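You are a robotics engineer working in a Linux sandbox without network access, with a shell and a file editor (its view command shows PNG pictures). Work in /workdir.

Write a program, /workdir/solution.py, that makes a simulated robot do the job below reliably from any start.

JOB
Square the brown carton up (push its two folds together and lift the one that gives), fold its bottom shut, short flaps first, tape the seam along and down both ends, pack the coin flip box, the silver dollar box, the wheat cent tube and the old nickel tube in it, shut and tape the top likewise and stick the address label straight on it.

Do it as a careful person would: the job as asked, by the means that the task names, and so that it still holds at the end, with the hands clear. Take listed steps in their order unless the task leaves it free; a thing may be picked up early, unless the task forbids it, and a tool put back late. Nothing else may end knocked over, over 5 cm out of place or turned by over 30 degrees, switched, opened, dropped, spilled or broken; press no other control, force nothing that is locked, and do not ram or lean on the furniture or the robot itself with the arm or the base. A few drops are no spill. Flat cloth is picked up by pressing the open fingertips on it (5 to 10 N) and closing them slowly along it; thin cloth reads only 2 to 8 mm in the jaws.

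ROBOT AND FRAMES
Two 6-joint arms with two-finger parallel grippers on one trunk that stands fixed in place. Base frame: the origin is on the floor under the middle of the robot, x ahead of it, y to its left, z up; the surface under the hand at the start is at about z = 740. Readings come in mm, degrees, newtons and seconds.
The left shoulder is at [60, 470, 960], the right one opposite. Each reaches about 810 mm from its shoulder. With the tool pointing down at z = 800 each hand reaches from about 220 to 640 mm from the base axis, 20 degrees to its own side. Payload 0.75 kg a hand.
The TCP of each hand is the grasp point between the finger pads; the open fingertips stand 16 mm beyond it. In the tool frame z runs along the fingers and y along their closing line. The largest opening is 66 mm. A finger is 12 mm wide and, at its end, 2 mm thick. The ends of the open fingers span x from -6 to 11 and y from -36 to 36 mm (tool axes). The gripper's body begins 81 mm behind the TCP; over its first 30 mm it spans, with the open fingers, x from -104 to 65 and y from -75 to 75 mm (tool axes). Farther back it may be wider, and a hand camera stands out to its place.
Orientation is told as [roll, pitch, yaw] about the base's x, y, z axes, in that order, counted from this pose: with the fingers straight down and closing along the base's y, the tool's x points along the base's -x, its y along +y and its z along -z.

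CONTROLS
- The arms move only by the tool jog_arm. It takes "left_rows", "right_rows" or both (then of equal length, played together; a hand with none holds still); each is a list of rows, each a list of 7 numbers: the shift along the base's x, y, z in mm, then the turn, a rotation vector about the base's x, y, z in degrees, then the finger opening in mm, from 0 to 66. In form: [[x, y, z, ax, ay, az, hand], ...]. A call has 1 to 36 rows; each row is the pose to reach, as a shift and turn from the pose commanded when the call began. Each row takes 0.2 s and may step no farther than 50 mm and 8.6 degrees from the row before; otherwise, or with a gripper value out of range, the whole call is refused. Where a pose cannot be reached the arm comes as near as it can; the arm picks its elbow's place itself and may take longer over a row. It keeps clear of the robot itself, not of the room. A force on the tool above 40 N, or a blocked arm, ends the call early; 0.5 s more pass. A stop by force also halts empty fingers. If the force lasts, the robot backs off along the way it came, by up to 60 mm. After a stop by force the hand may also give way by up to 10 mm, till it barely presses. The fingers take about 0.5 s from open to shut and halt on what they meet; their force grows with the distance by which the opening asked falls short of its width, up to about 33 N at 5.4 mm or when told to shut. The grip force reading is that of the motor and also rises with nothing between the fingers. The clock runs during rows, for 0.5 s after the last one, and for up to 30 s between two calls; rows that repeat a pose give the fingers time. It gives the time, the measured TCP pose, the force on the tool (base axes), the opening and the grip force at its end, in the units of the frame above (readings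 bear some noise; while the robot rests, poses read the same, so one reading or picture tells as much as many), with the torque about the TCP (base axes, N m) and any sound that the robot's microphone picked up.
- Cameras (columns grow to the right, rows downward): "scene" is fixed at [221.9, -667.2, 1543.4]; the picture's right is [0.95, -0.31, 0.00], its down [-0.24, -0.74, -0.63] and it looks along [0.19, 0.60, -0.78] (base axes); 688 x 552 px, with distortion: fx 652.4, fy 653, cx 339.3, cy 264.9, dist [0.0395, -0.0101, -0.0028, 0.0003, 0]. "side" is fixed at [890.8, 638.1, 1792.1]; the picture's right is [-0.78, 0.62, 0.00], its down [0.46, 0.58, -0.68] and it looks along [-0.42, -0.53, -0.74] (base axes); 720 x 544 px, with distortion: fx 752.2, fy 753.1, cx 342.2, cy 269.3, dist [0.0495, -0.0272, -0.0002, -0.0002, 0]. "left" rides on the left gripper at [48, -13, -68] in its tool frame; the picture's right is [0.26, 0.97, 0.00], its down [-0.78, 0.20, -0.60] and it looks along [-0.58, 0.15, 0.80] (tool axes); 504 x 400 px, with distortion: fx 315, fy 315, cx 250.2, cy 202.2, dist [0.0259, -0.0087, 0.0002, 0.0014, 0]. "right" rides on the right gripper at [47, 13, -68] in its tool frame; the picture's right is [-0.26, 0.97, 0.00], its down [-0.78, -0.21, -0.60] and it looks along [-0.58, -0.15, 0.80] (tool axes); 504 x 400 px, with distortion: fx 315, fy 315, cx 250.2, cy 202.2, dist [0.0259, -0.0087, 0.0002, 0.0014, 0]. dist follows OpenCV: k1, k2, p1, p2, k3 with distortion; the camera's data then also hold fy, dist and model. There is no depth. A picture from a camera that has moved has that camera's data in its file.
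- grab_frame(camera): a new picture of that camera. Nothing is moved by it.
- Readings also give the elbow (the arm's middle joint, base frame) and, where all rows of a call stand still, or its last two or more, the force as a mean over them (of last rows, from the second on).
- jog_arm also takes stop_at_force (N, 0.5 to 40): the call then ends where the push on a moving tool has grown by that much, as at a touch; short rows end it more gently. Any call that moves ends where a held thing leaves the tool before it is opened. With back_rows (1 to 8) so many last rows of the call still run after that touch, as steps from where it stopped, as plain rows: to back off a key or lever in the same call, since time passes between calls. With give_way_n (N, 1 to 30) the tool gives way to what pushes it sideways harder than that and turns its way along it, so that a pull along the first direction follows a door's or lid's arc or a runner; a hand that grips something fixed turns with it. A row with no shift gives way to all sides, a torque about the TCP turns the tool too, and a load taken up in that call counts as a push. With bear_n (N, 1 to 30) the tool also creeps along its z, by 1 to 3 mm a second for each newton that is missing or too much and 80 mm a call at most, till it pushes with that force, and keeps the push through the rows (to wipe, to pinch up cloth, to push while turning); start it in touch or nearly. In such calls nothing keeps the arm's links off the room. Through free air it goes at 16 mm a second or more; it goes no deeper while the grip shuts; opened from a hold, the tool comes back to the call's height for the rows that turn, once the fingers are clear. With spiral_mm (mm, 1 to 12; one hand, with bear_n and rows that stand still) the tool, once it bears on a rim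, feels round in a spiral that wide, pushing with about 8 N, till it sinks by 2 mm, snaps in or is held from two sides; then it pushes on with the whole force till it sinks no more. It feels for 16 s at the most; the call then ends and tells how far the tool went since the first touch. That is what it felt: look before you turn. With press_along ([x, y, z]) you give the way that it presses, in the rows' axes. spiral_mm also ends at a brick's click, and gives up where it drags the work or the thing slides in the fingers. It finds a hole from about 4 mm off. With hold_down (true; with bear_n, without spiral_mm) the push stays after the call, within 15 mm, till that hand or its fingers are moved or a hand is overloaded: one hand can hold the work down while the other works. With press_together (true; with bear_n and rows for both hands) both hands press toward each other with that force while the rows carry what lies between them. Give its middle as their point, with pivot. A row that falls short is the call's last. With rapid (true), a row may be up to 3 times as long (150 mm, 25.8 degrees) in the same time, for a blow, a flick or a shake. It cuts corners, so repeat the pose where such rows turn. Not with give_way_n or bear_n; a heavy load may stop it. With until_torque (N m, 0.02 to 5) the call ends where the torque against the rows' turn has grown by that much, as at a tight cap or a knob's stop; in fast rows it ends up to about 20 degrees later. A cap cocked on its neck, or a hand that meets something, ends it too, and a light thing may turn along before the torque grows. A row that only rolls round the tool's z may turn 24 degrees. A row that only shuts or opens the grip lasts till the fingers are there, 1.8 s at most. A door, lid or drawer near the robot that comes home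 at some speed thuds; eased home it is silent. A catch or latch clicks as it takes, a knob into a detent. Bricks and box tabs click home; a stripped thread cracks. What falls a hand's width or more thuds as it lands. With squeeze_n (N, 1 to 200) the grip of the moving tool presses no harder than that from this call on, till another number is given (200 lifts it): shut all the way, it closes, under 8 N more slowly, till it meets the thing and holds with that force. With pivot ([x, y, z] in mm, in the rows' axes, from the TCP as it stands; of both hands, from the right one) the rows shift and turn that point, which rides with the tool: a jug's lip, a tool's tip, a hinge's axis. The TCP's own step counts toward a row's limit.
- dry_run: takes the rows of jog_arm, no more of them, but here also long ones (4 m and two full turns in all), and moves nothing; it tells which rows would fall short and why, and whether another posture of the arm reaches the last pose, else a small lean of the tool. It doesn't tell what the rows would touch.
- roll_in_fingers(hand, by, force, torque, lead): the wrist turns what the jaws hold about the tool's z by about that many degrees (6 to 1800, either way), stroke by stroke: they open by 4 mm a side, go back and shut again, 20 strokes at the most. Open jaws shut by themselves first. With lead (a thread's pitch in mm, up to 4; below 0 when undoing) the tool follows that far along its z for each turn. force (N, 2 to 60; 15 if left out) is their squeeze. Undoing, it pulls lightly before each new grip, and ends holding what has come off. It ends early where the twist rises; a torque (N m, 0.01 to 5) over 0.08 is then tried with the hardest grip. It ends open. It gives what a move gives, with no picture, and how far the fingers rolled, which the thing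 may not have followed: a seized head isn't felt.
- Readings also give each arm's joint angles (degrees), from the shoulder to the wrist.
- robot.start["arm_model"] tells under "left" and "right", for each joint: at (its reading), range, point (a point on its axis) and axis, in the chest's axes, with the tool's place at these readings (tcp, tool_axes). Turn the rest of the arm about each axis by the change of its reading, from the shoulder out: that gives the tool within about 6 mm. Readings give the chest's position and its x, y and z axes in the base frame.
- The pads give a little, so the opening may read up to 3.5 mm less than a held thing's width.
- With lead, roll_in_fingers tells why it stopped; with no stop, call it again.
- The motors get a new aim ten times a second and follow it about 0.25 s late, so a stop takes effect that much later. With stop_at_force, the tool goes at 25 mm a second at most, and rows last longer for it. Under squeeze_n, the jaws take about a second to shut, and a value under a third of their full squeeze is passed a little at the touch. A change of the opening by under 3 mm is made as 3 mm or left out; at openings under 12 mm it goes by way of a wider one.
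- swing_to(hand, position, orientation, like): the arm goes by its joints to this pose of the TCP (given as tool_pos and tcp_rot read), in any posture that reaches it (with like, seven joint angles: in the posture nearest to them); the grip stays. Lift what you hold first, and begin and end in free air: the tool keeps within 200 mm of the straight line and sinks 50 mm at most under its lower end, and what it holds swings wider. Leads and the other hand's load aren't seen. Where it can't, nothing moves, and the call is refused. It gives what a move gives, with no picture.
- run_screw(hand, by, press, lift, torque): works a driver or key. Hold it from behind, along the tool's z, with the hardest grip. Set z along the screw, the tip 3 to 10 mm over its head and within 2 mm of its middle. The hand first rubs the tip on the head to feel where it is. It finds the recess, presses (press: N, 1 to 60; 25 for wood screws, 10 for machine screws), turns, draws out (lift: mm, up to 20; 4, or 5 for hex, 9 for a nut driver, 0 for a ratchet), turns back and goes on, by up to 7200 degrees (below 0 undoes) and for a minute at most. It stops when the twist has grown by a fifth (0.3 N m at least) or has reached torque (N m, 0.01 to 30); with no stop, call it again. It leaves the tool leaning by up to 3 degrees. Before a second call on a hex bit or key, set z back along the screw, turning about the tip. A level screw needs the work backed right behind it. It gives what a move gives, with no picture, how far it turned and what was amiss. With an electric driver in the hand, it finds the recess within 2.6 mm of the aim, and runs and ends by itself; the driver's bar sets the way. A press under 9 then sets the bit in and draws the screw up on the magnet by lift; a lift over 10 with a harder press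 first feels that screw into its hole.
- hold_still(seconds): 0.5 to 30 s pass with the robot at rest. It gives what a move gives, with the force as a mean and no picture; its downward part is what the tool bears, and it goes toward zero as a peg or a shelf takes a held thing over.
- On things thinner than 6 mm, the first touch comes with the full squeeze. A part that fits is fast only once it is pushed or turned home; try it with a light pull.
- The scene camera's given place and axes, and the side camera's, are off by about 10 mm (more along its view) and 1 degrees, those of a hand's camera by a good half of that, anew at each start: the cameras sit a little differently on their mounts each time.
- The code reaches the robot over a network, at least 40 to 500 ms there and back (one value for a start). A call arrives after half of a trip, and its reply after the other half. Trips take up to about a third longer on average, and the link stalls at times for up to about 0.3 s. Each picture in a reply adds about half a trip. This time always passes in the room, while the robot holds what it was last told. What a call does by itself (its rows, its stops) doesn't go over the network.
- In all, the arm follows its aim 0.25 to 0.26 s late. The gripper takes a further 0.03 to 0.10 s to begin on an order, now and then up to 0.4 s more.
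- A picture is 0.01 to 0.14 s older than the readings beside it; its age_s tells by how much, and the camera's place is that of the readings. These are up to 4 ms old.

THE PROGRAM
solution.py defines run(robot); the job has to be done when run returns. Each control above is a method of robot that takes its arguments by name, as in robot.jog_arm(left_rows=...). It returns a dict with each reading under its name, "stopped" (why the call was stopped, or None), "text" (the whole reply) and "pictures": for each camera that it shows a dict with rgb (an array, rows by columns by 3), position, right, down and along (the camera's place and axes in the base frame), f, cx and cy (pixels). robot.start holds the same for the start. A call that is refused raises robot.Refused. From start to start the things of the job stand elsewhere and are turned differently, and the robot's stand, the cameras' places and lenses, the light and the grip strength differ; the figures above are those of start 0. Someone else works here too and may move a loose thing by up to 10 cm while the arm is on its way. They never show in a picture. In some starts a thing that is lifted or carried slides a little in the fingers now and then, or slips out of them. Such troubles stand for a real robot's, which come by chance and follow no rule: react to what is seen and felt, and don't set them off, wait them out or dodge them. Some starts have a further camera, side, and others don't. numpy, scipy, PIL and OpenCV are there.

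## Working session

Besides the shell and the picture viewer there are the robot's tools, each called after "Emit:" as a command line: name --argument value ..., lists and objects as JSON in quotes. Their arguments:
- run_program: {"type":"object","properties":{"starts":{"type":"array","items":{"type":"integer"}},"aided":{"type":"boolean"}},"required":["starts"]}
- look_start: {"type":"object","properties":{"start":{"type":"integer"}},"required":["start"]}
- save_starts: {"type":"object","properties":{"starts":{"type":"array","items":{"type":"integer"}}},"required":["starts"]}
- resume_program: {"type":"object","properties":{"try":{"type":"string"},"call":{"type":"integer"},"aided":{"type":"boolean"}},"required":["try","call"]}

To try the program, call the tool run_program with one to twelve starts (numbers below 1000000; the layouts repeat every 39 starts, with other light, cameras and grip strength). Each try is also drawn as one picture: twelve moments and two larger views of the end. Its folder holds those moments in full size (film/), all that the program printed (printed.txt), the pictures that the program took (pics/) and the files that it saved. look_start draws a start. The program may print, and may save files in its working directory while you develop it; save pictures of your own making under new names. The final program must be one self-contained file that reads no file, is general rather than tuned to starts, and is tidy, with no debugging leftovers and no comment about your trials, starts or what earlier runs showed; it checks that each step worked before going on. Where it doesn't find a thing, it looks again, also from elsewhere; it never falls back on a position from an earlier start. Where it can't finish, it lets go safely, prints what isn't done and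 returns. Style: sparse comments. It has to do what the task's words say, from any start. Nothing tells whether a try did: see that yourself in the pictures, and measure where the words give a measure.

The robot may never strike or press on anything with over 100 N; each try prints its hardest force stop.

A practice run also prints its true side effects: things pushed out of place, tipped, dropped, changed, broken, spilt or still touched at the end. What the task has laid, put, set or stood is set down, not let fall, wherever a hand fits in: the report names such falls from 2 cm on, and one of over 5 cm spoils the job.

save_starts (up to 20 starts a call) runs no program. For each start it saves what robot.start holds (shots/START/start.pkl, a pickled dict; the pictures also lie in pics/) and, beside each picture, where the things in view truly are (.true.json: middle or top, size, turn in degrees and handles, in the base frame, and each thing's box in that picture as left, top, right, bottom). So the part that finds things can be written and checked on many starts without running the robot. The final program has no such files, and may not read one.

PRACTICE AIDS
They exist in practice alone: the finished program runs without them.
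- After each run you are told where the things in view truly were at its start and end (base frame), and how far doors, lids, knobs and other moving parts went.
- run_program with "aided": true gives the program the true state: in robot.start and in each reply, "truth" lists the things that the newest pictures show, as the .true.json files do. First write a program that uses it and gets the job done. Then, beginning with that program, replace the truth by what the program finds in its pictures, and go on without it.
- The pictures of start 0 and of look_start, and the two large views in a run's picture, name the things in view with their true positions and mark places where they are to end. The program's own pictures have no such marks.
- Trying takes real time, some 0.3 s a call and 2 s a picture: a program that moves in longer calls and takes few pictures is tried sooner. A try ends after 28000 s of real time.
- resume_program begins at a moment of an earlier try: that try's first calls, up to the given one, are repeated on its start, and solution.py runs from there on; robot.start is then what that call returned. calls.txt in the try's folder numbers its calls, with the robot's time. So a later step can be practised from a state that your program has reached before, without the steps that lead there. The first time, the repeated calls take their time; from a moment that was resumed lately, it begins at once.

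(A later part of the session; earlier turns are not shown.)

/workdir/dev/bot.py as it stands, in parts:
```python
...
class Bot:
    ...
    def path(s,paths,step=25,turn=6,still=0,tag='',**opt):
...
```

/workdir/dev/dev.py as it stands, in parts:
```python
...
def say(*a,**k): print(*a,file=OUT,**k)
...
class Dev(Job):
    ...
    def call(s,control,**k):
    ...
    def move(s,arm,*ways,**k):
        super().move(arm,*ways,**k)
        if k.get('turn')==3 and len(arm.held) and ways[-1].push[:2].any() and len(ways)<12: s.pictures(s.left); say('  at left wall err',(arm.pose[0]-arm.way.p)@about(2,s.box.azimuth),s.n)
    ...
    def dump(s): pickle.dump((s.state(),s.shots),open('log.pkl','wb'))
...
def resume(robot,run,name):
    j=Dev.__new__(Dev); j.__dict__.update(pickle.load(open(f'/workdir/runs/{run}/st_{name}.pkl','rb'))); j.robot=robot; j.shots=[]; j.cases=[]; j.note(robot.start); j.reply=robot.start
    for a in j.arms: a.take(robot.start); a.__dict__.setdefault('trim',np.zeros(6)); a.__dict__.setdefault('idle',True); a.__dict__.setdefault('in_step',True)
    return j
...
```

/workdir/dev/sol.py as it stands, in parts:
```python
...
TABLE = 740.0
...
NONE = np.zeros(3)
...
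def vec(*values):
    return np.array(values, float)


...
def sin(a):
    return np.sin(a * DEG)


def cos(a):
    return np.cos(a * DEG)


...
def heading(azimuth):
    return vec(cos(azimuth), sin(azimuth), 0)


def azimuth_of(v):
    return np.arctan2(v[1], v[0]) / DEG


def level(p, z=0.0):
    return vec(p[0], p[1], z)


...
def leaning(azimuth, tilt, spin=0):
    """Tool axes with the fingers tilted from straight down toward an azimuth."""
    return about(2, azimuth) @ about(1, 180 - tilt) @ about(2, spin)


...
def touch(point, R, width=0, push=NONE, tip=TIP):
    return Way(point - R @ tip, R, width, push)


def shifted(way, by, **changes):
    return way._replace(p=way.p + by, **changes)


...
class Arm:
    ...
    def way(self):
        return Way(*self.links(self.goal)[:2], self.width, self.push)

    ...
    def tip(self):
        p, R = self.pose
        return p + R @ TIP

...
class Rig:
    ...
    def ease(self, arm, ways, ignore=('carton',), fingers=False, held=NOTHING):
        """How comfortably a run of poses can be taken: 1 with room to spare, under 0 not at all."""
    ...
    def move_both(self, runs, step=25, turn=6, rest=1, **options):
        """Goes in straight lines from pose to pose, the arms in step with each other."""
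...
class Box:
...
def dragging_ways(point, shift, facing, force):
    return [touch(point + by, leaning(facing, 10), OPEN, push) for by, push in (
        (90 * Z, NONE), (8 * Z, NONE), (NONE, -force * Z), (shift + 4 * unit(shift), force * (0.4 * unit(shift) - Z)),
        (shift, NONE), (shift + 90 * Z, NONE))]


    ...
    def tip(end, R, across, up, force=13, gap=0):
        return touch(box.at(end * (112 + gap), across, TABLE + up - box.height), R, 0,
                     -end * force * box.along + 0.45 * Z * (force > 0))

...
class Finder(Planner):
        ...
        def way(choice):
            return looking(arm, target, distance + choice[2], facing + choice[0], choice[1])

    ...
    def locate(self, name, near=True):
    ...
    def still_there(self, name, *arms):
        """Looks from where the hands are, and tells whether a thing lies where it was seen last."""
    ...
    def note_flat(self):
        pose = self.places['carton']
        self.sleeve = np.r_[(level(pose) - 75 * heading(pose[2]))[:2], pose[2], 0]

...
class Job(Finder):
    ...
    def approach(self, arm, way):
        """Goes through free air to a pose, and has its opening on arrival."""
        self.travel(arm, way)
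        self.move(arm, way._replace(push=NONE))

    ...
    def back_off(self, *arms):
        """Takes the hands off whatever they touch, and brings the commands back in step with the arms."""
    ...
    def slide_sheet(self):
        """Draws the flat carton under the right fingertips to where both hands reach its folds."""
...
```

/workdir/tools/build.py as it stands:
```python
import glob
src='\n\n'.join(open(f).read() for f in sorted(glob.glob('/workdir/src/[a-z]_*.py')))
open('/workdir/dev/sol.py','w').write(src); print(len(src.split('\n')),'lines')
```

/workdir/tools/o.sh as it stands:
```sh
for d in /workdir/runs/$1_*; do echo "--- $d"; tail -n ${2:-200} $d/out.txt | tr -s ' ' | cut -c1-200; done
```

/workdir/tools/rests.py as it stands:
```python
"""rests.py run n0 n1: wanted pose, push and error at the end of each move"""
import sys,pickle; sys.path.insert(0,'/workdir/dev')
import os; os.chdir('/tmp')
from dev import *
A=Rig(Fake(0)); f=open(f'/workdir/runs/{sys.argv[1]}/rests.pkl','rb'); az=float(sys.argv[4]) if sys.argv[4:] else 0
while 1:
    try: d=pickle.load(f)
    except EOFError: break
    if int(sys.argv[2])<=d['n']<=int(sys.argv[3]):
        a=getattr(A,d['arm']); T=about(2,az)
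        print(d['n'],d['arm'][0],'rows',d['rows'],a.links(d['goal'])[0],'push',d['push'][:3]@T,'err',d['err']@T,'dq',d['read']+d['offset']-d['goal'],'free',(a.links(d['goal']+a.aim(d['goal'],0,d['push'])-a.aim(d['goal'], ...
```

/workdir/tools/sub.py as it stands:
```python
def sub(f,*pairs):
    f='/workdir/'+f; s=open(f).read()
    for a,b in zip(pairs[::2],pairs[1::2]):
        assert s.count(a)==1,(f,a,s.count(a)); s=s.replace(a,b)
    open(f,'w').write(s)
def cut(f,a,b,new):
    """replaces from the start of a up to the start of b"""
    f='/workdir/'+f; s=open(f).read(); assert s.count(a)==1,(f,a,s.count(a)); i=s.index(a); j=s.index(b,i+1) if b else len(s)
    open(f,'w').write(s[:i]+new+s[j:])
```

View /workdir/v/a.jpg

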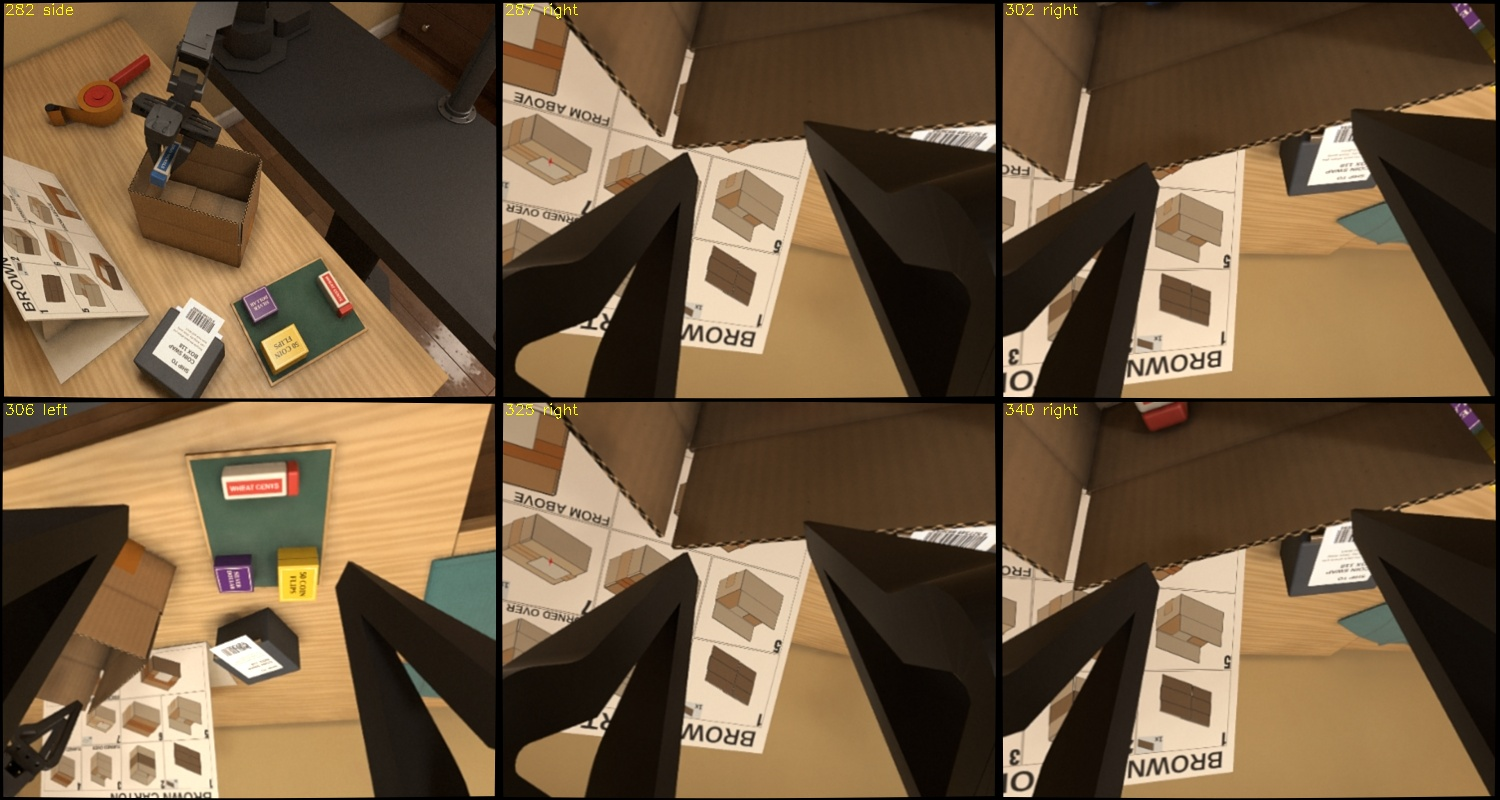

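```bash
cd /workdir; python3 tools/rests.py 085_start7 51 66 -102 | cut -c1-190; echo; python3 tools/rests.py 085_start7 101 110 -105 | cut -c1-190; echo;  python3 tools/rests.py 085_start12 69 77 -99 | cut -c1-190; echo; python3 tools/rests.py 085_start12 134 142 -99 | cut -c1-190; sed -n '/^COLOURS/,/^CONTR/p' src/b_see.py
```

```text
51 r rows None [ 379.3 -477.8  843.3] push [0. 0. 0.] err [ 0.9 -0.3  0.6] dq [-0.1 -0.3  0.2 -0.1 -0.2 -0.1] free [0. 0. 0.]
52 r rows None [ 379.3 -477.8  843.3] push [0. 0. 0.] err [ 0.3 -0.8 -0.9] dq [-0.1  0.   0.2  0.2 -0.2 -0.1] free [0. 0. 0.]
57 l rows None [461.6 -68.3 770.5] push [0. 0. 0.] err [ 1.4 -0.4  2.6] dq [-0.1 -0.2 -0.1  0.   0.2  0. ] free [-0. -0.  0.]
57 r rows None [ 379.9 -475.7  773.3] push [0. 0. 0.] err [ 0.6  1.  -0.4] dq [-0.1  0.2 -0.3 -0.3  0.1  0.4] free [-0. -0.  0.]
58 l rows None [461.6 -68.3 754.5] push [0. 0. 0.] err [1.2 1.2 5.4] dq [-0.  -0.4 -0.2  0.2  0.2 -0.3] free [0. 0. 0.]
58 r rows None [ 379.9 -475.7  757.3] push [0. 0. 0.] err [-0.7  0.9  0.9] dq [-0.  -0.  -0.1  0.3  0.2 -0.1] free [-0. -0.  0.]
59 l rows None [461.6 -68.3 753.5] push [ 0.  0. -6.] err [2.  1.9 6.2] dq [ 0.  -0.4 -0.3 -0.2  0.  -0. ] free [ -4.   -4.9 -13.4]
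59 r rows None [ 379.9 -475.7  756.3] push [ 0.  0. -6.] err [-0.6  1.1  1.7] dq [-0.1 -0.2  0.   0.7  0.2 -0.7] free [ 0.4 -2.7 -2.7]
60 r rows None [ 385.4 -450.3  762.1] push [-2.  0.  0.] err [ 0.3 -1.1 -0.5] dq [-0.  -0.   0.2  0.2 -0.1 -0.1] free [-3.  -0.7  0.2]
61 l rows None [461.6 -68.3 753.5] push [ 1.8 -0.  -8. ] err [-13.   15.2   6.4] dq [ 1.8 -0.3 -0.4 -0.7  0.1  0.9] free [  1.3 -11.6 -16.7]
61 r rows None [ 398.4 -383.9  881.7] push [-3.  0.  0.] err [26.4  9.3  1.4] dq [-4.  -0.4  0.2 -1.4  0.4 -0.3] free [-5.3 -1.5  0.6]
62 l rows None [ 459.2 -144.7  933.2] push [ 2.4 -0.3 -0.2] err [ 10.7 -10.3   0.8] dq [-1.2  0.1 -0.3  0.2  0.1 -0.5] free [ 9.8 -9.9  0.2]
62 r rows None [ 416.4 -302.4  909.6] push [-2.4  0.3  0.6] err [-4.2 -1.4  1. ] dq [ 0.4 -0.  -0.2  0.3 -0.1  0.1] free [-4.4 -1.7  1.1]
63 l rows None [487.9 -19.2 856.8] push [0. 0. 0.] err [-1.7 -1.8 -3. ] dq [ 0.   0.   0.2  0.3  0.4 -0.4] free [-0. -0.  0.]
63 r rows None [ 404.2 -357.8  956.2] push [0. 0. 0.] err [-0.5 -1.2 -0.9] dq [ 0.1 -0.1  0.2  0.1 -0.1 -0. ] free [0. 0. 0.]
64 l rows None [ 134.8   13.  1149.6] push [0. 0. 0.] err [ 0.3 -0.8  0.1] dq [-0.   0.  -0.1 -0.2  0.1  0. ] free [0. 0. 0.]
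65 l rows None [ 179.3   36.2 1176. ] push [0. 0. 0.] err [ 0.4  0.1 -0.9] dq [ 0.1  0.1 -0.1 -0.1  0.1  0.2] free [-0. -0.  0.]

101 l rows None [457.1 -54.5 772.2] push [0. 0. 0.] err [-0.4  0.2  2.1] dq [ 0.  -0.4  0.4 -0.  -0.2  0.3] free [0. 0. 0.]
101 r rows None [ 355.3 -454.1  773.3] push [0. 0. 0.] err [ 1.  -0.7  1.1] dq [-0.2 -0.3  0.1 -0.3  0.2  0.3] free [ 0. -0.  0.]
102 l rows None [457.1 -54.5 756.2] push [0. 0. 0.] err [0.1 0.8 3.3] dq [ 0.  -0.2 -0.4 -0.   0.6  0.1] free [0. 0. 0.]
102 r rows None [ 355.3 -454.1  757.3] push [0. 0. 0.] err [ 1.1 -1.9  0.7] dq [-0.1 -0.3  0.2 -0.8  0.2  1. ] free [-0.  0.  0.]
103 l rows None [457.1 -54.5 755.2] push [ 0.  0. -6.] err [1.  2.  4.2] dq [ 0.1 -0.2 -0.3 -0.1  0.1  0.2] free [ -3.8  -4.9 -12.7]
103 r rows None [ 355.3 -454.1  756.3] push [ 0.  0. -6.] err [ 1.2 -1.7  1.6] dq [-0.2 -0.5  0.4 -0.2  0.2  0.2] free [ 0.6 -2.4 -2.3]
104 r rows None [ 362.2 -429.   761.9] push [-2.  0.  0.] err [ 0.2 -1.1  0.5] dq [-0.  -0.2  0.3  0.2 -0.1  0.2] free [-2.5 -0.7  0.3]
105 l rows None [457.1 -54.5 755.2] push [ 1.8 -0.  -8. ] err [1.2 2.6 4.4] dq [ 0.  -0.  -0.8  0.1  0.4 -0.2] free [  2.1 -11.2 -15.8]
105 r rows None [ 378.8 -363.4  882.5] push [-3.  0.  0.] err [0.2 0.3 1.1] dq [ 0.  -0.3  0.2 -0.1 -0.2  0.5] free [-4.7 -1.5  0.8]
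106 l rows None [ 432.7 -139.9  931.1] push [ 2.4 -0.1 -0.2] err [-23.3  16.5 -12.5] dq [2.2 0.5 0.7 0.5 0.4 1.6] free [ 9.2 -8.5  0.3]
106 r rows None [ 401.4 -283.   910.3] push [-2.4  0.1  0.6] err [7.8 8.9 0.9] dq [-1.5  0.  -0.2 -0.5  0.   0.7] free [-4.1 -2.   1.1]
107 l rows None [469.  -15.9 854.7] push [0. 0. 0.] err [ 0.3  0.5 -0.5] dq [-0.1  0.1 -0.   0.5 -0.3 -0.5] free [-0. -0.  0.]
107 r rows None [ 386.  -337.7  957. ] push [0. 0. 0.] err [-0.9  0.1 -0. ] dq [ 0.   0.2 -0.2  0.1  0.1 -0.4] free [-0.  0.  0.]
108 l rows None [ 149.     7.  1198.7] push [0. 0. 0.] err [ 0.5 -0.3  0.8] dq [ 0.  -0.2  0.2 -0.2 -0.4 -0.2] free [-0. -0. -0.]
109 l rows None [ 135.6    4.5 1176. ] push [0. 0. 0.] err [-0.6  0.5 -3. ] dq [ 0.   0.2  0.2  0.2  0.2 -0.1] free [-0. -0.  0.]

69 l rows None [474.2 -54.  770.5] push [0. 0. 0.] err [ 1.3 -0.2  1.8] dq [-0.1 -0.1 -0.2  0.4  0.2 -0.5] free [0. 0. 0.]
69 r rows None [ 413.2 -463.   773.3] push [0. 0. 0.] err [ 0.  -0.4  0.2] dq [-0.1 -0.1  0.2  0.6 -0.1 -0.4] free [ 0. -0. -0.]
70 l rows None [474.2 -54.  754.5] push [0. 0. 0.] err [ 2.5 -0.6  3.7] dq [-0.1 -0.3 -0.  -0.6  0.   0.6] free [0. 0. 0.]
70 r rows None [ 413.2 -463.   757.3] push [0. 0. 0.] err [ 0.1 -1.   1.2] dq [-0.1 -0.3  0.4  0.5 -0.  -0.1] free [0. 0. 0.]
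71 l rows None [474.2 -54.  753.5] push [ 0.  0. -6.] err [ 3.1 -0.2  4.7] dq [-0.1 -0.3 -0.3 -0.4  0.3  0.6] free [ -4.4  -4.9 -13.4]
71 r rows None [ 413.2 -463.   756.3] push [ 0.  0. -6.] err [ 0.2 -0.7  1.9] dq [-0.2 -0.4  0.3  0.4  0.1 -0.2] free [ 0.4 -3.  -3.3]
72 r rows None [ 417.6 -437.4  762.2] push [-2.  0.  0.] err [-1.2 -2.3 -0.6] dq [0.1 0.  0.3 0.2 0.1 0.2] free [-3.6 -0.8  0.2]
73 l rows None [474.2 -54.  753.5] push [ 1.8 -0.  -8. ] err [2.2 0.7 4.7] dq [-0.1 -0.2 -0.4 -0.1  0.3 -0.4] free [  0.6 -11.4 -16.6]
73 r rows None [ 426.9 -368.8  881.8] push [-3.  0.  0.] err [39.1 14.5  3.6] dq [-5.6 -0.7  0.2 -1.7 -0.  -0.4] free [-6.2 -1.8  0.6]
74 l rows None [ 457.5 -143.5  931.4] push [ 2.4 -0.1 -0.2] err [ 8.1 -9.   2.2] dq [-0.9 -0.1 -0.1 -0.   0.2 -0.2] free [ 8.3 -9.   0.3]
74 r rows None [ 441.2 -286.6  909.6] push [-2.4  0.1  0.6] err [-5.1 -1.7  1.5] dq [ 0.6 -0.  -0.3  0.2  0.   0.1] free [-5.3 -2.3  1.1]
75 l rows None [481.  -16.5 855. ] push [0. 0. 0.] err [ 0.5 -1.3 -0.7] dq [-0.1 -0.   0.2 -0.1 -0.   0.2] free [0. 0. 0.]
75 r rows None [ 431.5 -342.5  956.2] push [0. 0. 0.] err [-0.8 -0.4 -0.9] dq [-0.  -0.1  0.3  0.3 -0.4 -0.5] free [-0.  0.  0.]
76 l rows None [ 191.6   44.  1176. ] push [0. 0. 0.] err [-0.3  1.4  1.5] dq [ 0.1  0.1 -0.4  0.2  0.2 -0. ] free [0. 0. 0.]

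134 l rows None [470.5 -67.1 770.5] push [0. 0. 0.] err [-2.9  0.8 -1.2] dq [ 0.2  0.1 -0.2 -0.   0.7  0.1] free [0. 0. 0.]
134 r rows None [ 415.2 -476.9  773.3] push [0. 0. 0.] err [ 0.1 -0.7  0.1] dq [ 0.1 -0.1  0.1 -0.3 -0.   0.3] free [0. 0. 0.]
135 l rows None [470.5 -67.1 754.5] push [0. 0. 0.] err [-0.7  3.   3.8] dq [ 0.2 -0.1 -0.5  0.1  0.4 -0.1] free [-0. -0.  0.]
135 r rows None [ 415.2 -476.9  757.3] push [0. 0. 0.] err [-0.1 -1.7  1.1] dq [ 0.  -0.3  0.2 -0.3  0.3  0.3] free [-0.  0.  0.]
136 l rows None [470.5 -67.1 753.5] push [ 0.  0. -6.] err [-0.3  3.3  4.7] dq [ 0.2 -0.2 -0.4 -0.1  0.2  0.3] free [ -4.5  -4.7 -13.7]
136 r rows None [ 415.2 -476.9  756.3] push [ 0.  0. -6.] err [ 0.1 -1.6  1.9] dq [-0.1 -0.4  0.2 -0.   0.4 -0.1] free [ 0.3 -3.  -3.4]
137 r rows None [ 419.2 -451.3  762.2] push [-2. -0.  0.] err [-2.2 -1.9 -0.7] dq [0.3 0.1 0.1 0.  0.2 0.3] free [-3.7 -0.7  0.2]
138 l rows None [470.5 -67.1 753.5] push [ 1.8  0.  -8. ] err [-0.3  5.1  4.8] dq [ 0.3  0.  -0.8 -0.1  0.2  0.3] free [  0.3 -11.2 -17. ]
138 r rows None [ 429.3 -381.8  881.6] push [-3. -0.  0.] err [0.4 0.2 0. ] dq [-0.3 -0.1  0.1  0.4 -0.1 -0.3] free [-6.4 -1.7  0.6]
139 l rows None [ 461.  -155.2  931.6] push [ 2.4 -0.2 -0.2] err [ 8.2 -8.6  2.2] dq [-0.9  0.  -0.3 -0.4  0.1  0.4] free [ 8.7 -9.6  0.2]
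139 r rows None [ 441.3 -299.3  909.5] push [-2.4  0.2  0.6] err [-4.4 -1.5  0.7] dq [ 0.5 -0.  -0.1  0.3 -0.2  0.1] free [-5.3 -2.1  1. ]
140 l rows None [481.  -27.6 855.2] push [0. 0. 0.] err [1.7 0.2 0.3] dq [-0.1  0.2 -0.3  0.2 -0.1  0. ] free [-0. -0. -0.]
140 r rows None [ 433.1 -355.4  956.1] push [0. 0. 0.] err [-0.6  0.2 -0.9] dq [ 0.   0.1  0.1  0.1 -0.3 -0.1] free [ 0. -0.  0.]
141 l rows None [ 182.6  103.8 1057.9] push [0. 0. 0.] err [0.1 0.2 1.1] dq [ 0.  -0.2 -0.  -0.1 -0.1  0. ] free [-0.  0.  0.]
142 l rows None [ 192.2   34.5 1176. ] push [0. 0. 0.] err [ 0.6  1.5 -0.4] dq [ 0.1  0.   0.1  0.2 -0.4 -0.3] free [0. 0. 0.]
COLOURS = {'yellow': lambda r, g, b: (g > 1.15 * b) & (g > 0.97 * r) & (g > 0.55),
           'purple': lambda r, g, b: (b > 1.6 * g) & (r > 0.97 * g) & (b > 0.5),
           'blue': lambda r, g, b: (b > 2.25 * r) & (b > 1.5 * g) & (g > 1.15 * r) & (b > 0.6),
           'red': lambda r, g, b: (r > 1.4 * g) & (b > 0.85 * g) & (b < 1.9 * g) & (r > 0.45),
           'orange': lambda r, g, b: (r > 1.15 * g) & (b < 0.75 * g) & (r > 0.35),
           'white': lambda r, g, b: (b > 1.3 * r) & (r > 0.75) & (g > r),
           'green': lambda r, g, b: (g > 1.15 * r) & (b < 1.35 * g) & (g < 0.95),
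           'black': lambda r, g, b: (r < 0.55) & (g < 0.65)}


def feature_tracks(views):
    """Points seen in three or more views, as arrays of view, point and ray."""
    sift = cv2.SIFT_create(1500, contrastThreshold=0.015)
    rays, marks = [], []
    for view in views:
        keys, d = sift.detectAndCompute(cv2.cvtColor(view.rgb, cv2.COLOR_RGB2GRAY), view.clear)
        rays.append((np.array([k.pt for k in keys]) - 0.25 - view.K[:2, 2]) / np.diag(view.K)[:2])
        marks.append(np.sqrt(d / d.sum(1, keepdims=True)))
    parent = {}

    def root(key):
        while parent.setdefault(key, key) != key:
            key = parent[key]
        return key

    for i, a in enumerate(views):
        for j, b in enumerate(views[:i]):
            alike = marks[i] @ marks[j].T
            best, rows = alike.argmax(1), np.arange(len(alike))
            second, first = np.sqrt(np.maximum(1 - np.partition(alike, -2, 1)[:, -2:], 0)).T
            ra = unit(np.c_[rays[i], np.ones(len(best))] @ a.axes.T)
            rb = unit(np.c_[rays[j][best], np.ones(len(best))] @ b.axes.T)
            skew = abs(np.cross(ra, rb) @ unit(a.eye - b.eye + 1e-6))
            good = np.flatnonzero((first < 0.78 * second) & (alike.argmax(0)[best] == rows) & (skew < 0.13))
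            if len(good) >= 14:
                agree = cv2.findEssentialMat(rays[i][good], rays[j][best[good]], np.eye(3), cv2.RANSAC, 0.999, 0.004)[1]
                if agree is not None and agree.sum() >= 12:
                    for k in good[agree[:, 0] > 0]:
                        parent[root((i, k))] = root((j, best[k]))
    groups = {}
    for key in parent:
        groups.setdefault(root(key), []).append(key)
    tracks = [t for t in groups.values() if 3 <= len(t) == len({i for i, _ in t})]
    if len(tracks) < 80:
        raise Failed('too little is seen to calibrate the cameras')
    return [np.array(a) for a in zip(*[(i, n, rays[i][k]) for n, track in enumerate(tracks) for i, k in track])]


def calibrate(views, tracks, tops=()):
    """Bundle adjustment for each camera's joint offsets and mount; tops are points of known height."""
    cam, point, ray = tracks
    names = sorted({v.name for v in views})
    slots = [slice(12 * names.index(v.name), 12 * names.index(v.name) + 12) for v in views]
    hand, fixed = (1, .25, .3, 2.2, 1.1, 1.6, 4, 4, 4, .6, .6, .6), (0,) * 6 + (12, 12, 12, 1, 1, 1)
    doubt = np.concatenate([hand if name in ('left', 'right') else fixed for name in names]) ** 2
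    wobble = np.concatenate([vec(.6, .6, .6, .1, .1, .1) * (1 if v.arm else .1) for v in views]) ** 2
    focal = np.array([v.K[0, 0] for v in views])[cam]
    eyes, axes = np.array([v.eye for v in views]), np.array([v.axes for v in views])
    fix, count, n = np.zeros(len(doubt)), point.max() + 1, 6 * len(views)

    def summed(index, size, values):
        total = np.zeros((size,) + values.shape[1:])
        np.add.at(total, index, values)
        return total

    def apart(a, b):
        return np.r_[a[0] - b[0], turn_of(a[1] @ b[1].T)]

    d = unit(np.einsum('nij,nj->ni', axes[cam], np.c_[ray, np.ones(len(ray))]))
    off_ray = np.eye(3) - d[:, :, None] * d[:, None, :]
    points = np.linalg.solve(summed(point, count, off_ray) + 1e-7 * np.eye(3),
                             summed(point, count, off_ray @ eyes[cam][..., None]))[..., 0]
    near = (abs(points - vec(550, -100, 830)) < vec(500, 800, 280)).all(1)
    for turn in range(32):
        if turn % 4 == 0:
            slope, at = np.zeros((n, len(fix))), fix
            model = [v.placed(fix[s]) for v, s in zip(views, slots)]
            for i, (v, s) in enumerate(zip(views, slots)):
                slope[6 * i:6 * i + 6, s] = np.transpose([apart(v.placed(fix[s] + e), model[i]) for e in np.eye(12) / 10]) * 10
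            prior = np.linalg.inv(slope * doubt @ slope.T + np.diag(wobble))
        stray = np.concatenate([apart(pose, m) for pose, m in zip(zip(eyes, axes), model)]) + slope @ at
        fix = doubt * (slope.T @ prior @ stray)
        d = points[point] - eyes[cam]
        y = np.einsum('nji,nj->ni', axes[cam], d)
        depth = np.maximum(y[:, 2:], 30)
        error = (y[:, :2] / depth - ray) * focal[:, None]
        weight = (4 * near[point] / (1 + (norm(error) / max(0.7, 30 * 0.7 ** turn)) ** 2))[:, None, None]
        by_point = (np.swapaxes(axes[cam], 1, 2)[:, :2] - (y[:, :2] / depth)[..., None] * axes[cam][:, None, :, 2])
        by_point *= (focal[:, None] / depth)[..., None]
        by_cam = np.concatenate([-by_point, np.cross(by_point, d[:, None]) * DEG], 2)
        cam_t, point_t = np.swapaxes(weight * by_cam, 1, 2), np.swapaxes(weight * by_point, 1, 2)
        own_point = summed(point, count, point_t @ by_point) + 1e-4 * np.eye(3)
        pull = summed(point, count, point_t @ error[..., None])[..., 0]
        for top in tops if turn > 16 else ():
            on = (norm((points - top)[:, :2]) < 30) & (abs(points[:, 2] - top[2]) < 8)
            own_point[on, 2, 2] += 0.5
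            pull[on, 2] += 0.5 * (points[on, 2] - top[2])
        loose = np.linalg.inv(own_point)
        mixed = np.zeros((len(views), 6, count, 3))
        mixed[cam, :, point] = cam_t @ by_point
        mixed = mixed.reshape(n, count, 3)
        passed = np.einsum('api,pij->apj', mixed, loose).reshape(n, -1)
        normal = prior - passed @ mixed.reshape(n, -1).T
        for i, own in enumerate(summed(cam, len(views), cam_t @ by_cam)):
            normal[6 * i:6 * i + 6, 6 * i:6 * i + 6] += own
        step = -np.linalg.solve(normal, summed(cam, len(views), cam_t @ error[..., None]).ravel()
                                + prior @ stray - passed @ pull.ravel())
        points -= np.clip(np.einsum('pij,pj->pi', loose, pull + np.tensordot(step, mixed, 1)), -30, 30)
        eyes, axes = eyes + step.reshape(-1, 6)[:, :3], turned(step.reshape(-1, 6)[:, 3:]) @ axes
    good = (norm(error) < 1.5) & near[point]
    support = {name: sum(good[cam == i].sum() for i, v in enumerate(views) if v.name == name) for name in names}
    return {name: fix[12 * i:12 * i + 12] for i, name in enumerate(names) if support[name] >= 25}
```

```bash
cd /workdir; grep -H -A3 "opened" runs/*/out.txt | grep "opened\|sleeve" | tr -s ' ' | cut -c6-170 | tail -50; grep -o '"name": "brown carton[a-z ]*wall"[^}]*' shots/7/pics/000_scene.true.json shots/7/*.true.json 2>/dev/null | head -5
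```

```text
070_start0/out.txt: opened [ -5.4 -87.4 123.4] [-1. -0.1 -0.6]
070_start0/out.txt-#80 true sleeve m20 ([442.0, -171.0, 742.0], -90.0, 0) 82.8 97.2 82.8
070_start0/out.txt- sleeve [ 439.5 -170.3 -89.6 82.8]
082_start2/out.txt: opened [ -2. -86.8 123.4] [ 0.8 -1.2 2.6]
082_start2/out.txt-#90 sleeve [ 460.9 -186.5 -85.2 84.1] true m22 ([466.0, -188.0, 742.0], -85.0, 0) 83.6 96.4 83.6
082_start4/out.txt: opened [ 7.7 -87.3 123. ] [-0.5 0.6 1.6]
082_start4/out.txt-#90 sleeve [ 432.3 -149.4 -81.5 82.1] true m25 ([440.0, -151.0, 742.0], -81.0, 0) 83.2 96.8 83.2
085_start12/out.txt: opened [ -5.9 -126.1 126.4] [ 0.3 -2.4 4.8]
085_start12/out.txt-#81 sleeve [ 489.2 -129.2 -98. 0. ] true m10 ([487.0, -120.0, 742.0], -97.0, 0) 7.1 172.9 7.1
085_start12/out.txt: opened [-12.3 -85.5 122.9] [ 5.2 -0.5 5. ]
085_start12/out.txt-#147 sleeve [ 472.2 -139.4 -99.7 12.8] true m20 ([475.0, -134.0, 742.0], -99.0, 0) 10.4 169.6 10.4
085_start12/out.txt-#157 sleeve [ 472.1 -139.5 -99.8 12.9] true m20 ([475.0, -134.0, 742.0], -99.0, 0) 10.4 169.6 10.4
085_start12/out.txt: opened [-14.7 -84.5 123.7] [ 1.8 -1.8 3.4]
085_start12/out.txt-#175 sleeve [ 470.7 -132.8 -100.4 81.9] true m19 ([472.0, -130.0, 742.0], -100.0, 0) 82.9 97.1 82.9
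085_start7/out.txt: opened [ -14.6 -112.2 124.1] [17.9 9.5 6.6]
085_start7/out.txt-#70 sleeve [ 472.6 -138. -104.6 0. ] true m19 ([469.0, -146.0, 742.0], -106.0, 0) 2.0 178.0 2.0
085_start7/out.txt: opened [-22.9 -83.2 124. ] [ 2.3 -1.8 4.5]
085_start7/out.txt-#114 sleeve [ 439.9 -195.4 -96.1 86.1] true m15 ([436.0, -203.0, 742.0], -97.0, 0) 85.2 94.8 85.2
shots/7/pics/000_scene.true.json:"name": "brown carton left wall", "centre": [443.0, -172.0, 748.0], "moves": "turns", "axis": [-0.97, 0.23, 0.0], "pivot": [426.0, -245.0, 749.0], "now": 2.0, "shut_open": [90.0, 0.0], "box": [337, 283, 397, 358]
shots/7/pics/000_scene.true.json:"name": "brown carton back wall", "centre": [400.0, -352.0, 751.0], "moves": "turns", "axis": [-0.97, 0.23, 0.0], "pivot": [375.0, -459.0, 749.0], "now": 178.0, "shut_open": [90.0, 0.0], "box": [331, 357, 411, 511]
shots/7/pics/000_scene.true.json:"name": "brown carton right wall", "centre": [392.0, -387.0, 744.0], "moves": "turns", "axis": [-0.97, 0.23, 0.0], "pivot": [410.0, -314.0, 743.0], "now": 2.0, "shut_open": [90.0, 0.0], "box": [335, 511, 407, 512]
```

```bash
cd /workdir; grep -n "FINGER_OUTLINE =" -A3 src/b_see.py; cat > dev/x1.py <<'E'
from dev import *
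def trial(s,turn,tilt,spin,force,dz=4):
    left,right=s.arms
    pose=s.places['carton']; a=heading(pose[2])
    axes={left:leaning(pose[2]+turn,tilt,spin),right:leaning(pose[2]+180,20)}
    def beside(up,press=0): return {arm:[touch(level(s.places['carton'],TABLE+up)+out*a,axes[arm],0,-press*Z)] for arm,out in ((left,-195),(right,199))}
    e=s.ease(left,beside(4)[left]+beside(70)[left])
    if e<0.05: say('skip',turn,tilt,spin,e); return
    for arm,w in beside(70).items(): s.approach(arm,w[0])
    s.still_there('carton',left,right); pose=s.places['carton']
    s.move_both(beside(20),rest=0); s.move_both(beside(4),step=8,rest=0); s.move_both(beside(3-3*(spin!=0),6),rest=2)
    fold=level(pose,right.tip[2]+dz)+185*a
    s.move(right,*[touch(fold+out*a+up*Z,axes[right],0,-push*a) for out,up,push in ((12,2,0),(4,0,0),(-12,0,2))],step=5)
    crease=right.tip-150*a-5*Z; L=left.way; l0=left.tip
    def R(angle,f): return touch(crease+150*(a*cos(angle)+Z*sin(angle)),leaning(pose[2]+180,20-angle/3.5),0,-f*a)
    def Lw(f): return L._replace(push=.6*f*a-8*Z)
    o=[]
    for seq in (((2,force),(2,force)),((12,force),(20,force*.75),(30,force*.5))):
        s.move_both({left:[Lw(f) for _,f in seq],right:[R(g,f) for g,f in seq]},step=10,rest=2)
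        r=s.call('grab_frame',camera='scene'); T={t['name']:t for t in r['truth']}
        o+=[[T[k]['now'] for k in T if k.endswith(('left wall','right wall'))][:1],T.get('brown carton',{}).get('tilt'),round((right.pose[0]-right.way.p)@a,1),round((left.tip-l0)@a,1),'|']
    say('TRIAL',turn,tilt,spin,force,dz,'ease %.2f'%e,*o)
    s.move_both({left:[Lw(3),Lw(0)],right:[R(15,2),R(0,0)]},step=10,rest=0)
    s.move_both({left:[shifted(L,-8*a+3*Z,push=NONE),shifted(L,-10*a+50*Z,push=NONE)],right:[shifted(R(0,0),10*a),shifted(R(0,0),10*a+50*Z)]},step=12)
def main(s,configs):
    s.place=vec(428,-156,127); s.note_flat()
    try:
        s.slide_sheet()
        for c in configs: trial(s,*c)
    except Exception:
        import traceback; say(traceback.format_exc()[-700:])
    s.dump()
E
python3 tools/build.py; cat > solution.py <<'E'
import sys; sys.path.insert(0,'/workdir/dev')
from x1 import *
def run(robot):
    j=resume(robot,'085_start7','0'); main(j,[(15,34,0,15),(15,34,90,15),(15,34,90,9),(15,34,90,5),(15,26,90,9),(15,26,0,15),(15,26,0,9),(15,34,90,9,2),(15,34,90,9,6),(15,34,-90,9),(30,34,90,9),(30,34,-90,9)])
E
```

```text
84:FINGER_OUTLINE = (((-7, 9), (-1, 3), 17), ((-13, 15), (-1, 9), -10), ((-31, 33), (-1, 23), -50))
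85-CONTRASTS = np.array([[.33, 1, .5], [.34, -1, .5], [.33, 0, -1]], np.float32)
86-# Red, green and blue are taken relative to those of the table.
87-COLOURS = {'yellow': lambda r, g, b: (g > 1.15 * b) & (g > 0.97 * r) & (g > 0.55),
2250 lines
```

Emit:
resume_program --try "085_start7" --call 48 --aided true

```text
start 7: the program ran to its end; ended at 222 s after 72 calls; force stops 0; side effects: none; picture: runs/086_start7/film.png
truly, at the start (base frame, mm): brown carton middle [435.0, -207.0, 742.0], turned -103.0 degrees; coin flip box middle [451.0, 150.0, 768.0], turned -10.0 degrees; brown carton inside top [394.0, -197.0, 818.0], turned -103.0 degrees; silver dollar box middle [436.0, 59.0, 761.0], turned -10.0 degrees; wheat cent tube middle [302.0, 132.0, 762.0], turned -10.0 degrees; old nickel tube middle [361.0, 121.0, 762.0], turned -10.0 degrees; address label middle [584.0, 40.0, 815.0], turned -69.0 degrees; brown carton left bottom flap middle [363.0, -153.0, 748.0], turned to 0.0 degrees (shut 90.0, open 0.0); brown carton front bottom flap middle [351.0, -187.0, 742.0], turned to 0.0 degrees (shut 90.0, open 0.0); brown carton left wall middle [443.0, -172.0, 748.0], turned to 2.0 degrees (shut 90.0, open 0.0); brown carton back bottom flap middle [316.0, -332.0, 751.0], turned to 0.0 degrees (shut 90.0, open 0.0); brown carton left top flap middle [523.0, -192.0, 748.0], turned to 0.0 degrees (shut 90.0, open 0.0); brown carton back wall middle [400.0, -352.0, 751.0], turned to 178.0 degrees (shut 90.0, open 0.0); brown carton front top flap middle [519.0, -227.0, 742.0], turned to 0.0 degrees (shut 90.0, open 0.0); brown carton right bottom flap middle [312.0, -367.0, 744.0], turned to -0.0 degrees (shut 90.0, open 0.0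); brown carton right wall middle [392.0, -387.0, 744.0], turned to 2.0 degrees (shut 90.0, open 0.0)
truly, at the end (base frame, mm): brown carton middle [455.0, -173.0, 742.0], turned -100.0 degrees; coin flip box middle [452.0, 150.0, 768.0], turned -10.0 degrees; brown carton inside top [414.0, -166.0, 818.0], turned -100.0 degrees; silver dollar box middle [436.0, 68.0, 761.0], turned -9.0 degrees; wheat cent tube middle [302.0, 131.0, 762.0], turned -10.0 degrees; old nickel tube middle [362.0, 121.0, 762.0], turned -10.0 degrees; address label middle [584.0, 40.0, 815.0], turned -69.0 degrees; brown carton left wall middle [461.0, -139.0, 748.0], turned to 2.0 degrees (shut 90.0, open 0.0); brown carton right wall middle [424.0, -356.0, 744.0], turned to 2.0 degrees (shut 90.0, open 0.0); brown carton right bottom flap middle [343.0, -342.0, 744.0], turned to 0.1 degrees (shut 90.0, open 0.0); brown carton left bottom flap middle [380.0, -125.0, 748.0], turned to 0.0 degrees (shut 90.0, open 0.0); brown carton back wall middle [430.0, -321.0, 751.0], turned to 178.0 degrees (shut 90.0, open 0.0); brown carton left top flap middle [542.0, -152.0, 748.0], turned to 0.0 degrees (shut 90.0, open 0.0); brown carton right top flap middle [505.0, -369.0, 744.0], turned to 0.1 degrees (shut 90.0, open 0.0); brown carton back bottom flap middle [345.0, -306.0, 751.0], turned to 0.1 degrees (shut 90.0, open 0.0); red tape gun middle [410.0, -602.0, 769.0], turned 12.0 degrees
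truly, parts that move: brown carton left bottom flap turns from 90 (shut) to 0 (open) degrees: 0 at the start, 0 to 0 on the way, 0 at the end; brown carton front bottom flap turns from 90 (shut) to 0 (open) degrees: 0 at the start, 0 to 0.1 on the way, 0.1 at the end; brown carton left wall turns from 90 (shut) to 0 (open) degrees: 2 at the start, 2 to 8.8 on the way, 2 at the end; brown carton back bottom flap turns from 90 (shut) to 0 (open) degrees: 0 at the start, 0 to 0.1 on the way, 0.1 at the end; brown carton left top flap turns from 90 (shut) to 0 (open) degrees: 0 at the start, 0 to 0 on the way, 0 at the end; brown carton back wall turns from 90 (shut) to 0 (open) degrees: 178 at the start, 171.2 to 178 on the way, 178 at the end; brown carton front top flap turns from 90 (shut) to 0 (open) degrees: 0 at the start, 0 to 0.1 on the way, 0.1 at the end; brown carton right bottom flap turns from 90 (shut) to 0 (open) degrees: -0 at the start, -0 to 0.1 on the way, 0.1 at the end
```

```bash
cd /workdir; sh tools/o.sh 086 | grep -v " carton \["
```

```text
--- /workdir/runs/086_start7
TRIAL 15 34 0 15 4 ease 0.18 [2.0] 0 -0.6 0.3 | [2.1] 11 11.0 -0.7 |
skip 15 34 90 -0.018059325543264747
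skip 15 34 90 -0.018059325543264747
skip 15 34 90 -0.018059325543264747
skip 15 26 90 -1
skip 15 26 0 -1
skip 15 26 0 -1
skip 15 34 90 -0.018059325543264747
skip 15 34 90 -0.018059325543264747
TRIAL 15 34 -90 9 4 ease 0.22 [2.0] 0 0.0 0.1 | [8.8] 8 10.3 -0.3 |
TRIAL 30 34 90 9 4 ease 0.51 [2.0] 0 -0.5 0.0 | [2.1] 11 10.0 -1.0 |
TRIAL 30 34 -90 9 4 ease 0.51 [2.0] 0 -0.7 -0.2 | [2.0] 11 10.9 -0.3 |
```

```bash
cd /workdir; python3 - <<'E'
import sys; sys.path.insert(0,'tools')
from sub import *
cut('dev/x1.py',"    o=[]\n","def main",'''    o=[]
    s.move_both({left:[Lw(8)],right:[R(2,8)]},step=10,rest=0)
    for f in (8,12,16,20,24,28):
        try: s.move_both({left:[Lw(f)],right:[R(lift,f)]},step=10,rest=3)
        except Failed as e: o+=['STOP']; s.back_off(); say('TRIAL',turn,tilt,spin,dz,lift,rt,*o); return
        gone=(right.pose[0]-right.way.p)@a-(left.tip-l0)@a
        o+=[f'{f}:{gone:.1f}/{(left.tip-l0)@a:.1f}/{vec(*s.last["right_contact_force"])@a:.0f}']
        if gone<-4: break
    r=s.call('grab_frame',camera='scene'); T={t['name']:t for t in r['truth']}
    say('TRIAL',turn,tilt,spin,dz,lift,rt,'ease %.2f'%e,*o,[T[k]['now'] for k in T if k.endswith(('left wall','right wall'))][:1],T.get('brown carton',{}).get('tilt'))
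    s.move_both({left:[Lw(3),Lw(0)],right:[R(lift,2),R(0,0)]},step=10,rest=0)
    s.move_both({left:[shifted(L,-8*a+3*Z,push=NONE),shifted(L,-10*a+50*Z,push=NONE)],right:[shifted(R(0,0),10*a),shifted(R(0,0),10*a+50*Z)]},step=12)
''')
sub('dev/x1.py','turn,tilt,spin,force,dz=4','turn,tilt,spin,dz=4,lift=10,rt=20','leaning(pose[2]+180,20)','leaning(pose[2]+180,rt)','20-angle/3.5','rt-angle/3.5','.6*f*a-8*Z','.75*f*a-8*Z',
"    fold=level(pose,right.tip[2]+dz)","    fold=level(pose,right.tip[2]+dz+12*(sin(20)-sin(rt)))",
"        s.slide_sheet()\n","""        pose=s.places['carton']; shift=vec(-40,15,0); point=level(pose,TABLE+12)+50*heading(pose[2])
        ways=dragging_ways(point,shift,azimuth_of(point-s.right.shoulder),8); s.approach(s.right,ways[0]); s.move(s.right,*ways[1:],step=12); s.locate('carton')
""")
E
cat > solution.py <<'E'
import sys; sys.path.insert(0,'/workdir/dev')
from x1 import *
def run(robot):
    j=resume(robot,'085_start7','0'); main(j,[(15,26,0),(15,18,0),(15,34,0),(30,26,-90),(30,26,-90,2),(30,26,-90,6),(30,26,-90,4,4),(30,26,-90,4,20),(30,26,-90,0),(15,26,0,2)])
E
```

```text
(no output)
```

Emit:
resume_program --try "085_start7" --call 48 --aided true

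```text
start 7: the program ran to its end; ended at 517 s after 245 calls; force stops 0; side effects: none; picture: runs/087_start7/film.png
truly, at the start (base frame, mm): brown carton middle [435.0, -207.0, 742.0], turned -103.0 degrees; coin flip box middle [451.0, 150.0, 768.0], turned -10.0 degrees; brown carton inside top [394.0, -197.0, 818.0], turned -103.0 degrees; silver dollar box middle [436.0, 59.0, 761.0], turned -10.0 degrees; wheat cent tube middle [302.0, 132.0, 762.0], turned -10.0 degrees; old nickel tube middle [361.0, 121.0, 762.0], turned -10.0 degrees; address label middle [584.0, 40.0, 815.0], turned -69.0 degrees; brown carton left bottom flap middle [363.0, -153.0, 748.0], turned to 0.0 degrees (shut 90.0, open 0.0); brown carton front bottom flap middle [351.0, -187.0, 742.0], turned to 0.0 degrees (shut 90.0, open 0.0); brown carton left wall middle [443.0, -172.0, 748.0], turned to 2.0 degrees (shut 90.0, open 0.0); brown carton back bottom flap middle [316.0, -332.0, 751.0], turned to 0.0 degrees (shut 90.0, open 0.0); brown carton left top flap middle [523.0, -192.0, 748.0], turned to 0.0 degrees (shut 90.0, open 0.0); brown carton back wall middle [400.0, -352.0, 751.0], turned to 178.0 degrees (shut 90.0, open 0.0); brown carton front top flap middle [519.0, -227.0, 742.0], turned to 0.0 degrees (shut 90.0, open 0.0); brown carton right bottom flap middle [312.0, -367.0, 744.0], turned to -0.0 degrees (shut 90.0, open 0.0); brown carton right wall middle [392.0, -387.0, 744.0], turned to 2.0 degrees (shut 90.0, open 0.0)
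truly, at the end (base frame, mm): brown carton middle [423.0, -144.0, 742.0], turned -96.0 degrees; coin flip box middle [451.0, 150.0, 768.0], turned -10.0 degrees; brown carton inside top [381.0, -139.0, 818.0], turned -96.0 degrees; silver dollar box middle [436.0, 59.0, 761.0], turned -10.0 degrees; wheat cent tube middle [302.0, 132.0, 762.0], turned -10.0 degrees; old nickel tube middle [361.0, 121.0, 762.0], turned -10.0 degrees; address label middle [584.0, 40.0, 815.0], turned -69.0 degrees; brown carton right wall middle [403.0, -328.0, 746.0], turned to 3.1 degrees (shut 90.0, open 0.0); brown carton left wall middle [427.0, -109.0, 750.0], turned to 3.1 degrees (shut 90.0, open 0.0); brown carton right bottom flap middle [321.0, -319.0, 746.0], turned to 0.0 degrees (shut 90.0, open 0.0); brown carton back wall middle [407.0, -293.0, 754.0], turned to 176.9 degrees (shut 90.0, open 0.0); brown carton left bottom flap middle [345.0, -100.0, 750.0], turned to 0.2 degrees (shut 90.0, open 0.0); brown carton left top flap middle [509.0, -118.0, 749.0], turned to 0.4 degrees (shut 90.0, open 0.0); brown carton right top flap middle [485.0, -337.0, 746.0], turned to -0.0 degrees (shut 90.0, open 0.0); goods board middle [383.0, 117.0, 744.0], turned -10.0 degrees; brown carton back bottom flap middle [321.0, -283.0, 753.0], turned to 0.4 degrees (shut 90.0, open 0.0)
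truly, parts that move: brown carton left bottom flap turns from 90 (shut) to 0 (open) degrees: 0 at the start, -0.2 to 0.2 on the way, 0.2 at the end; brown carton front bottom flap turns from 90 (shut) to 0 (open) degrees: 0 at the start, 0 to 0.4 on the way, 0.2 at the end; brown carton left wall turns from 90 (shut) to 0 (open) degrees: 2 at the start, 2 to 23.2 on the way, 3.1 at the end; brown carton back bottom flap turns from 90 (shut) to 0 (open) degrees: 0 at the start, 0 to 0.4 on the way, 0.4 at the end; brown carton left top flap turns from 90 (shut) to 0 (open) degrees: 0 at the start, 0 to 0.4 on the way, 0.4 at the end; brown carton back wall turns from 90 (shut) to 0 (open) degrees: 178 at the start, 156.8 to 178 on the way, 176.9 at the end; brown carton front top flap turns from 90 (shut) to 0 (open) degrees: 0 at the start, 0 to 0.2 on the way, 0 at the end; brown carton right bottom flap turns from 90 (shut) to 0 (open) degrees: -0 at the start, -0.1 to 0.3 on the way, 0 at the end
```

```bash
cd /workdir; sh tools/o.sh 087 | cut -c1-170
```

```text
--- /workdir/runs/087_start7
#57 carton [ 386.5 -257.1 -102.9] m21 err [5.6 5.7 1.1] 
#65 carton [ 387.1 -254.9 -102.9] m19 err [6.2 7.9 1.1] 
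#76 STOP stopped in row 5 (left hand): the arm was blocked (hand on something outside); the commanded pose is now the measured one
TRIAL 15 26 0 4 10 20 8:0.4/1.0/8 12:-0.9/1.0/11 16:-1.1/1.3/14 20:-1.3/1.3/20 24:-1.7/1.4/23 STOP
#94 carton [ 393.5 -246.1 -100.8] m20 err [7.1 7.2 1.2] 
#105 STOP stopped in row 5 (left hand): the arm was blocked (hand on something outside); the commanded pose is now the measured one
TRIAL 15 18 0 4 10 20 8:-0.5/0.5/7 12:-0.7/0.6/10 16:-2.5/0.8/14 20:-3.0/1.3/18 24:-2.6/0.8/22 STOP
#123 carton [ 392.4 -233.5 -101.5] m16 err [5. 7.9 0.5] 
TRIAL 15 34 0 4 10 20 ease 0.61 8:0.3/0.3/6 12:0.1/0.4/11 16:-0.3/0.7/15 20:-1.6/0.7/17 24:-1.8/0.8/23 28:-1.7/0.7/27 [10.9] 0
#145 carton [ 395.1 -222.5 -101.9] m18 err [5.9 6.6 1.1] 
TRIAL 30 26 -90 4 10 20 ease 1.00 8:0.5/0.4/7 12:-0.4/0.4/11 16:-0.8/0.6/15 20:-1.6/0.8/19 24:-1.5/0.7/22 28:-1.5/0.9/25 [10.4] 0
#167 carton [ 405.6 -224.5 -99. ] m17 err [5.6 6.3 1. ] 
#178 STOP stopped in row 5 (left hand): the arm was blocked (hand on something outside); the commanded pose is now the measured one
TRIAL 30 26 -90 2 10 20 8:0.9/0.3/8 12:0.2/1.0/13 16:0.1/1.1/17 20:0.4/1.3/19 24:0.2/1.0/24 STOP
#196 carton [ 403. -220.3 -99.1] m17 err [5. 5.6 0.9] 
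TRIAL 30 26 -90 6 10 20 ease 1.00 8:-12.5/1.7/0 [2.0] 0
#213 carton [ 406.9 -221.6 -97.9] m17 err [6.6 8.5 1.1] 
TRIAL 30 26 -90 4 4 20 ease 1.00 8:-0.1/0.2/7 12:-0.2/0.2/11 16:-1.1/0.4/16 20:-1.2/0.5/20 24:-1.4/0.8/24 28:-1.3/0.7/28 [4.5] 0
#235 carton [ 411.4 -222. -95.3] m16 err [5.6 5.4 1.7] 
TRIAL 30 26 -90 4 20 20 ease 1.00 8:4.7/0.2/10 12:-1.0/0.6/10 16:-1.4/0.6/15 20:-2.2/0.8/18 24:-2.5/0.9/22 28:-3.5/0.9/26 [23.2] 0
#257 carton [ 414.6 -221.1 -96. ] m17 err [5.7 6.3 1. ] 
TRIAL 30 26 -90 0 10 20 ease 1.00 8:-0.1/0.5/7 12:-0.2/0.5/12 16:-0.9/0.7/16 20:-1.0/0.9/20 24:-1.0/1.0/23 28:-1.3/0.9/27 [13.2] 0
#279 carton [ 418.4 -221.5 -95.7] m16 err [5.2 6.1 0.3] 
TRIAL 15 26 0 2 10 20 ease 1.00 8:-0.8/0.4/8 12:-1.0/0.8/11 16:-1.2/0.9/16 20:-1.2/0.9/20 24:-1.5/1.1/24 28:-1.8/1.2/28 [13.8] 0
```

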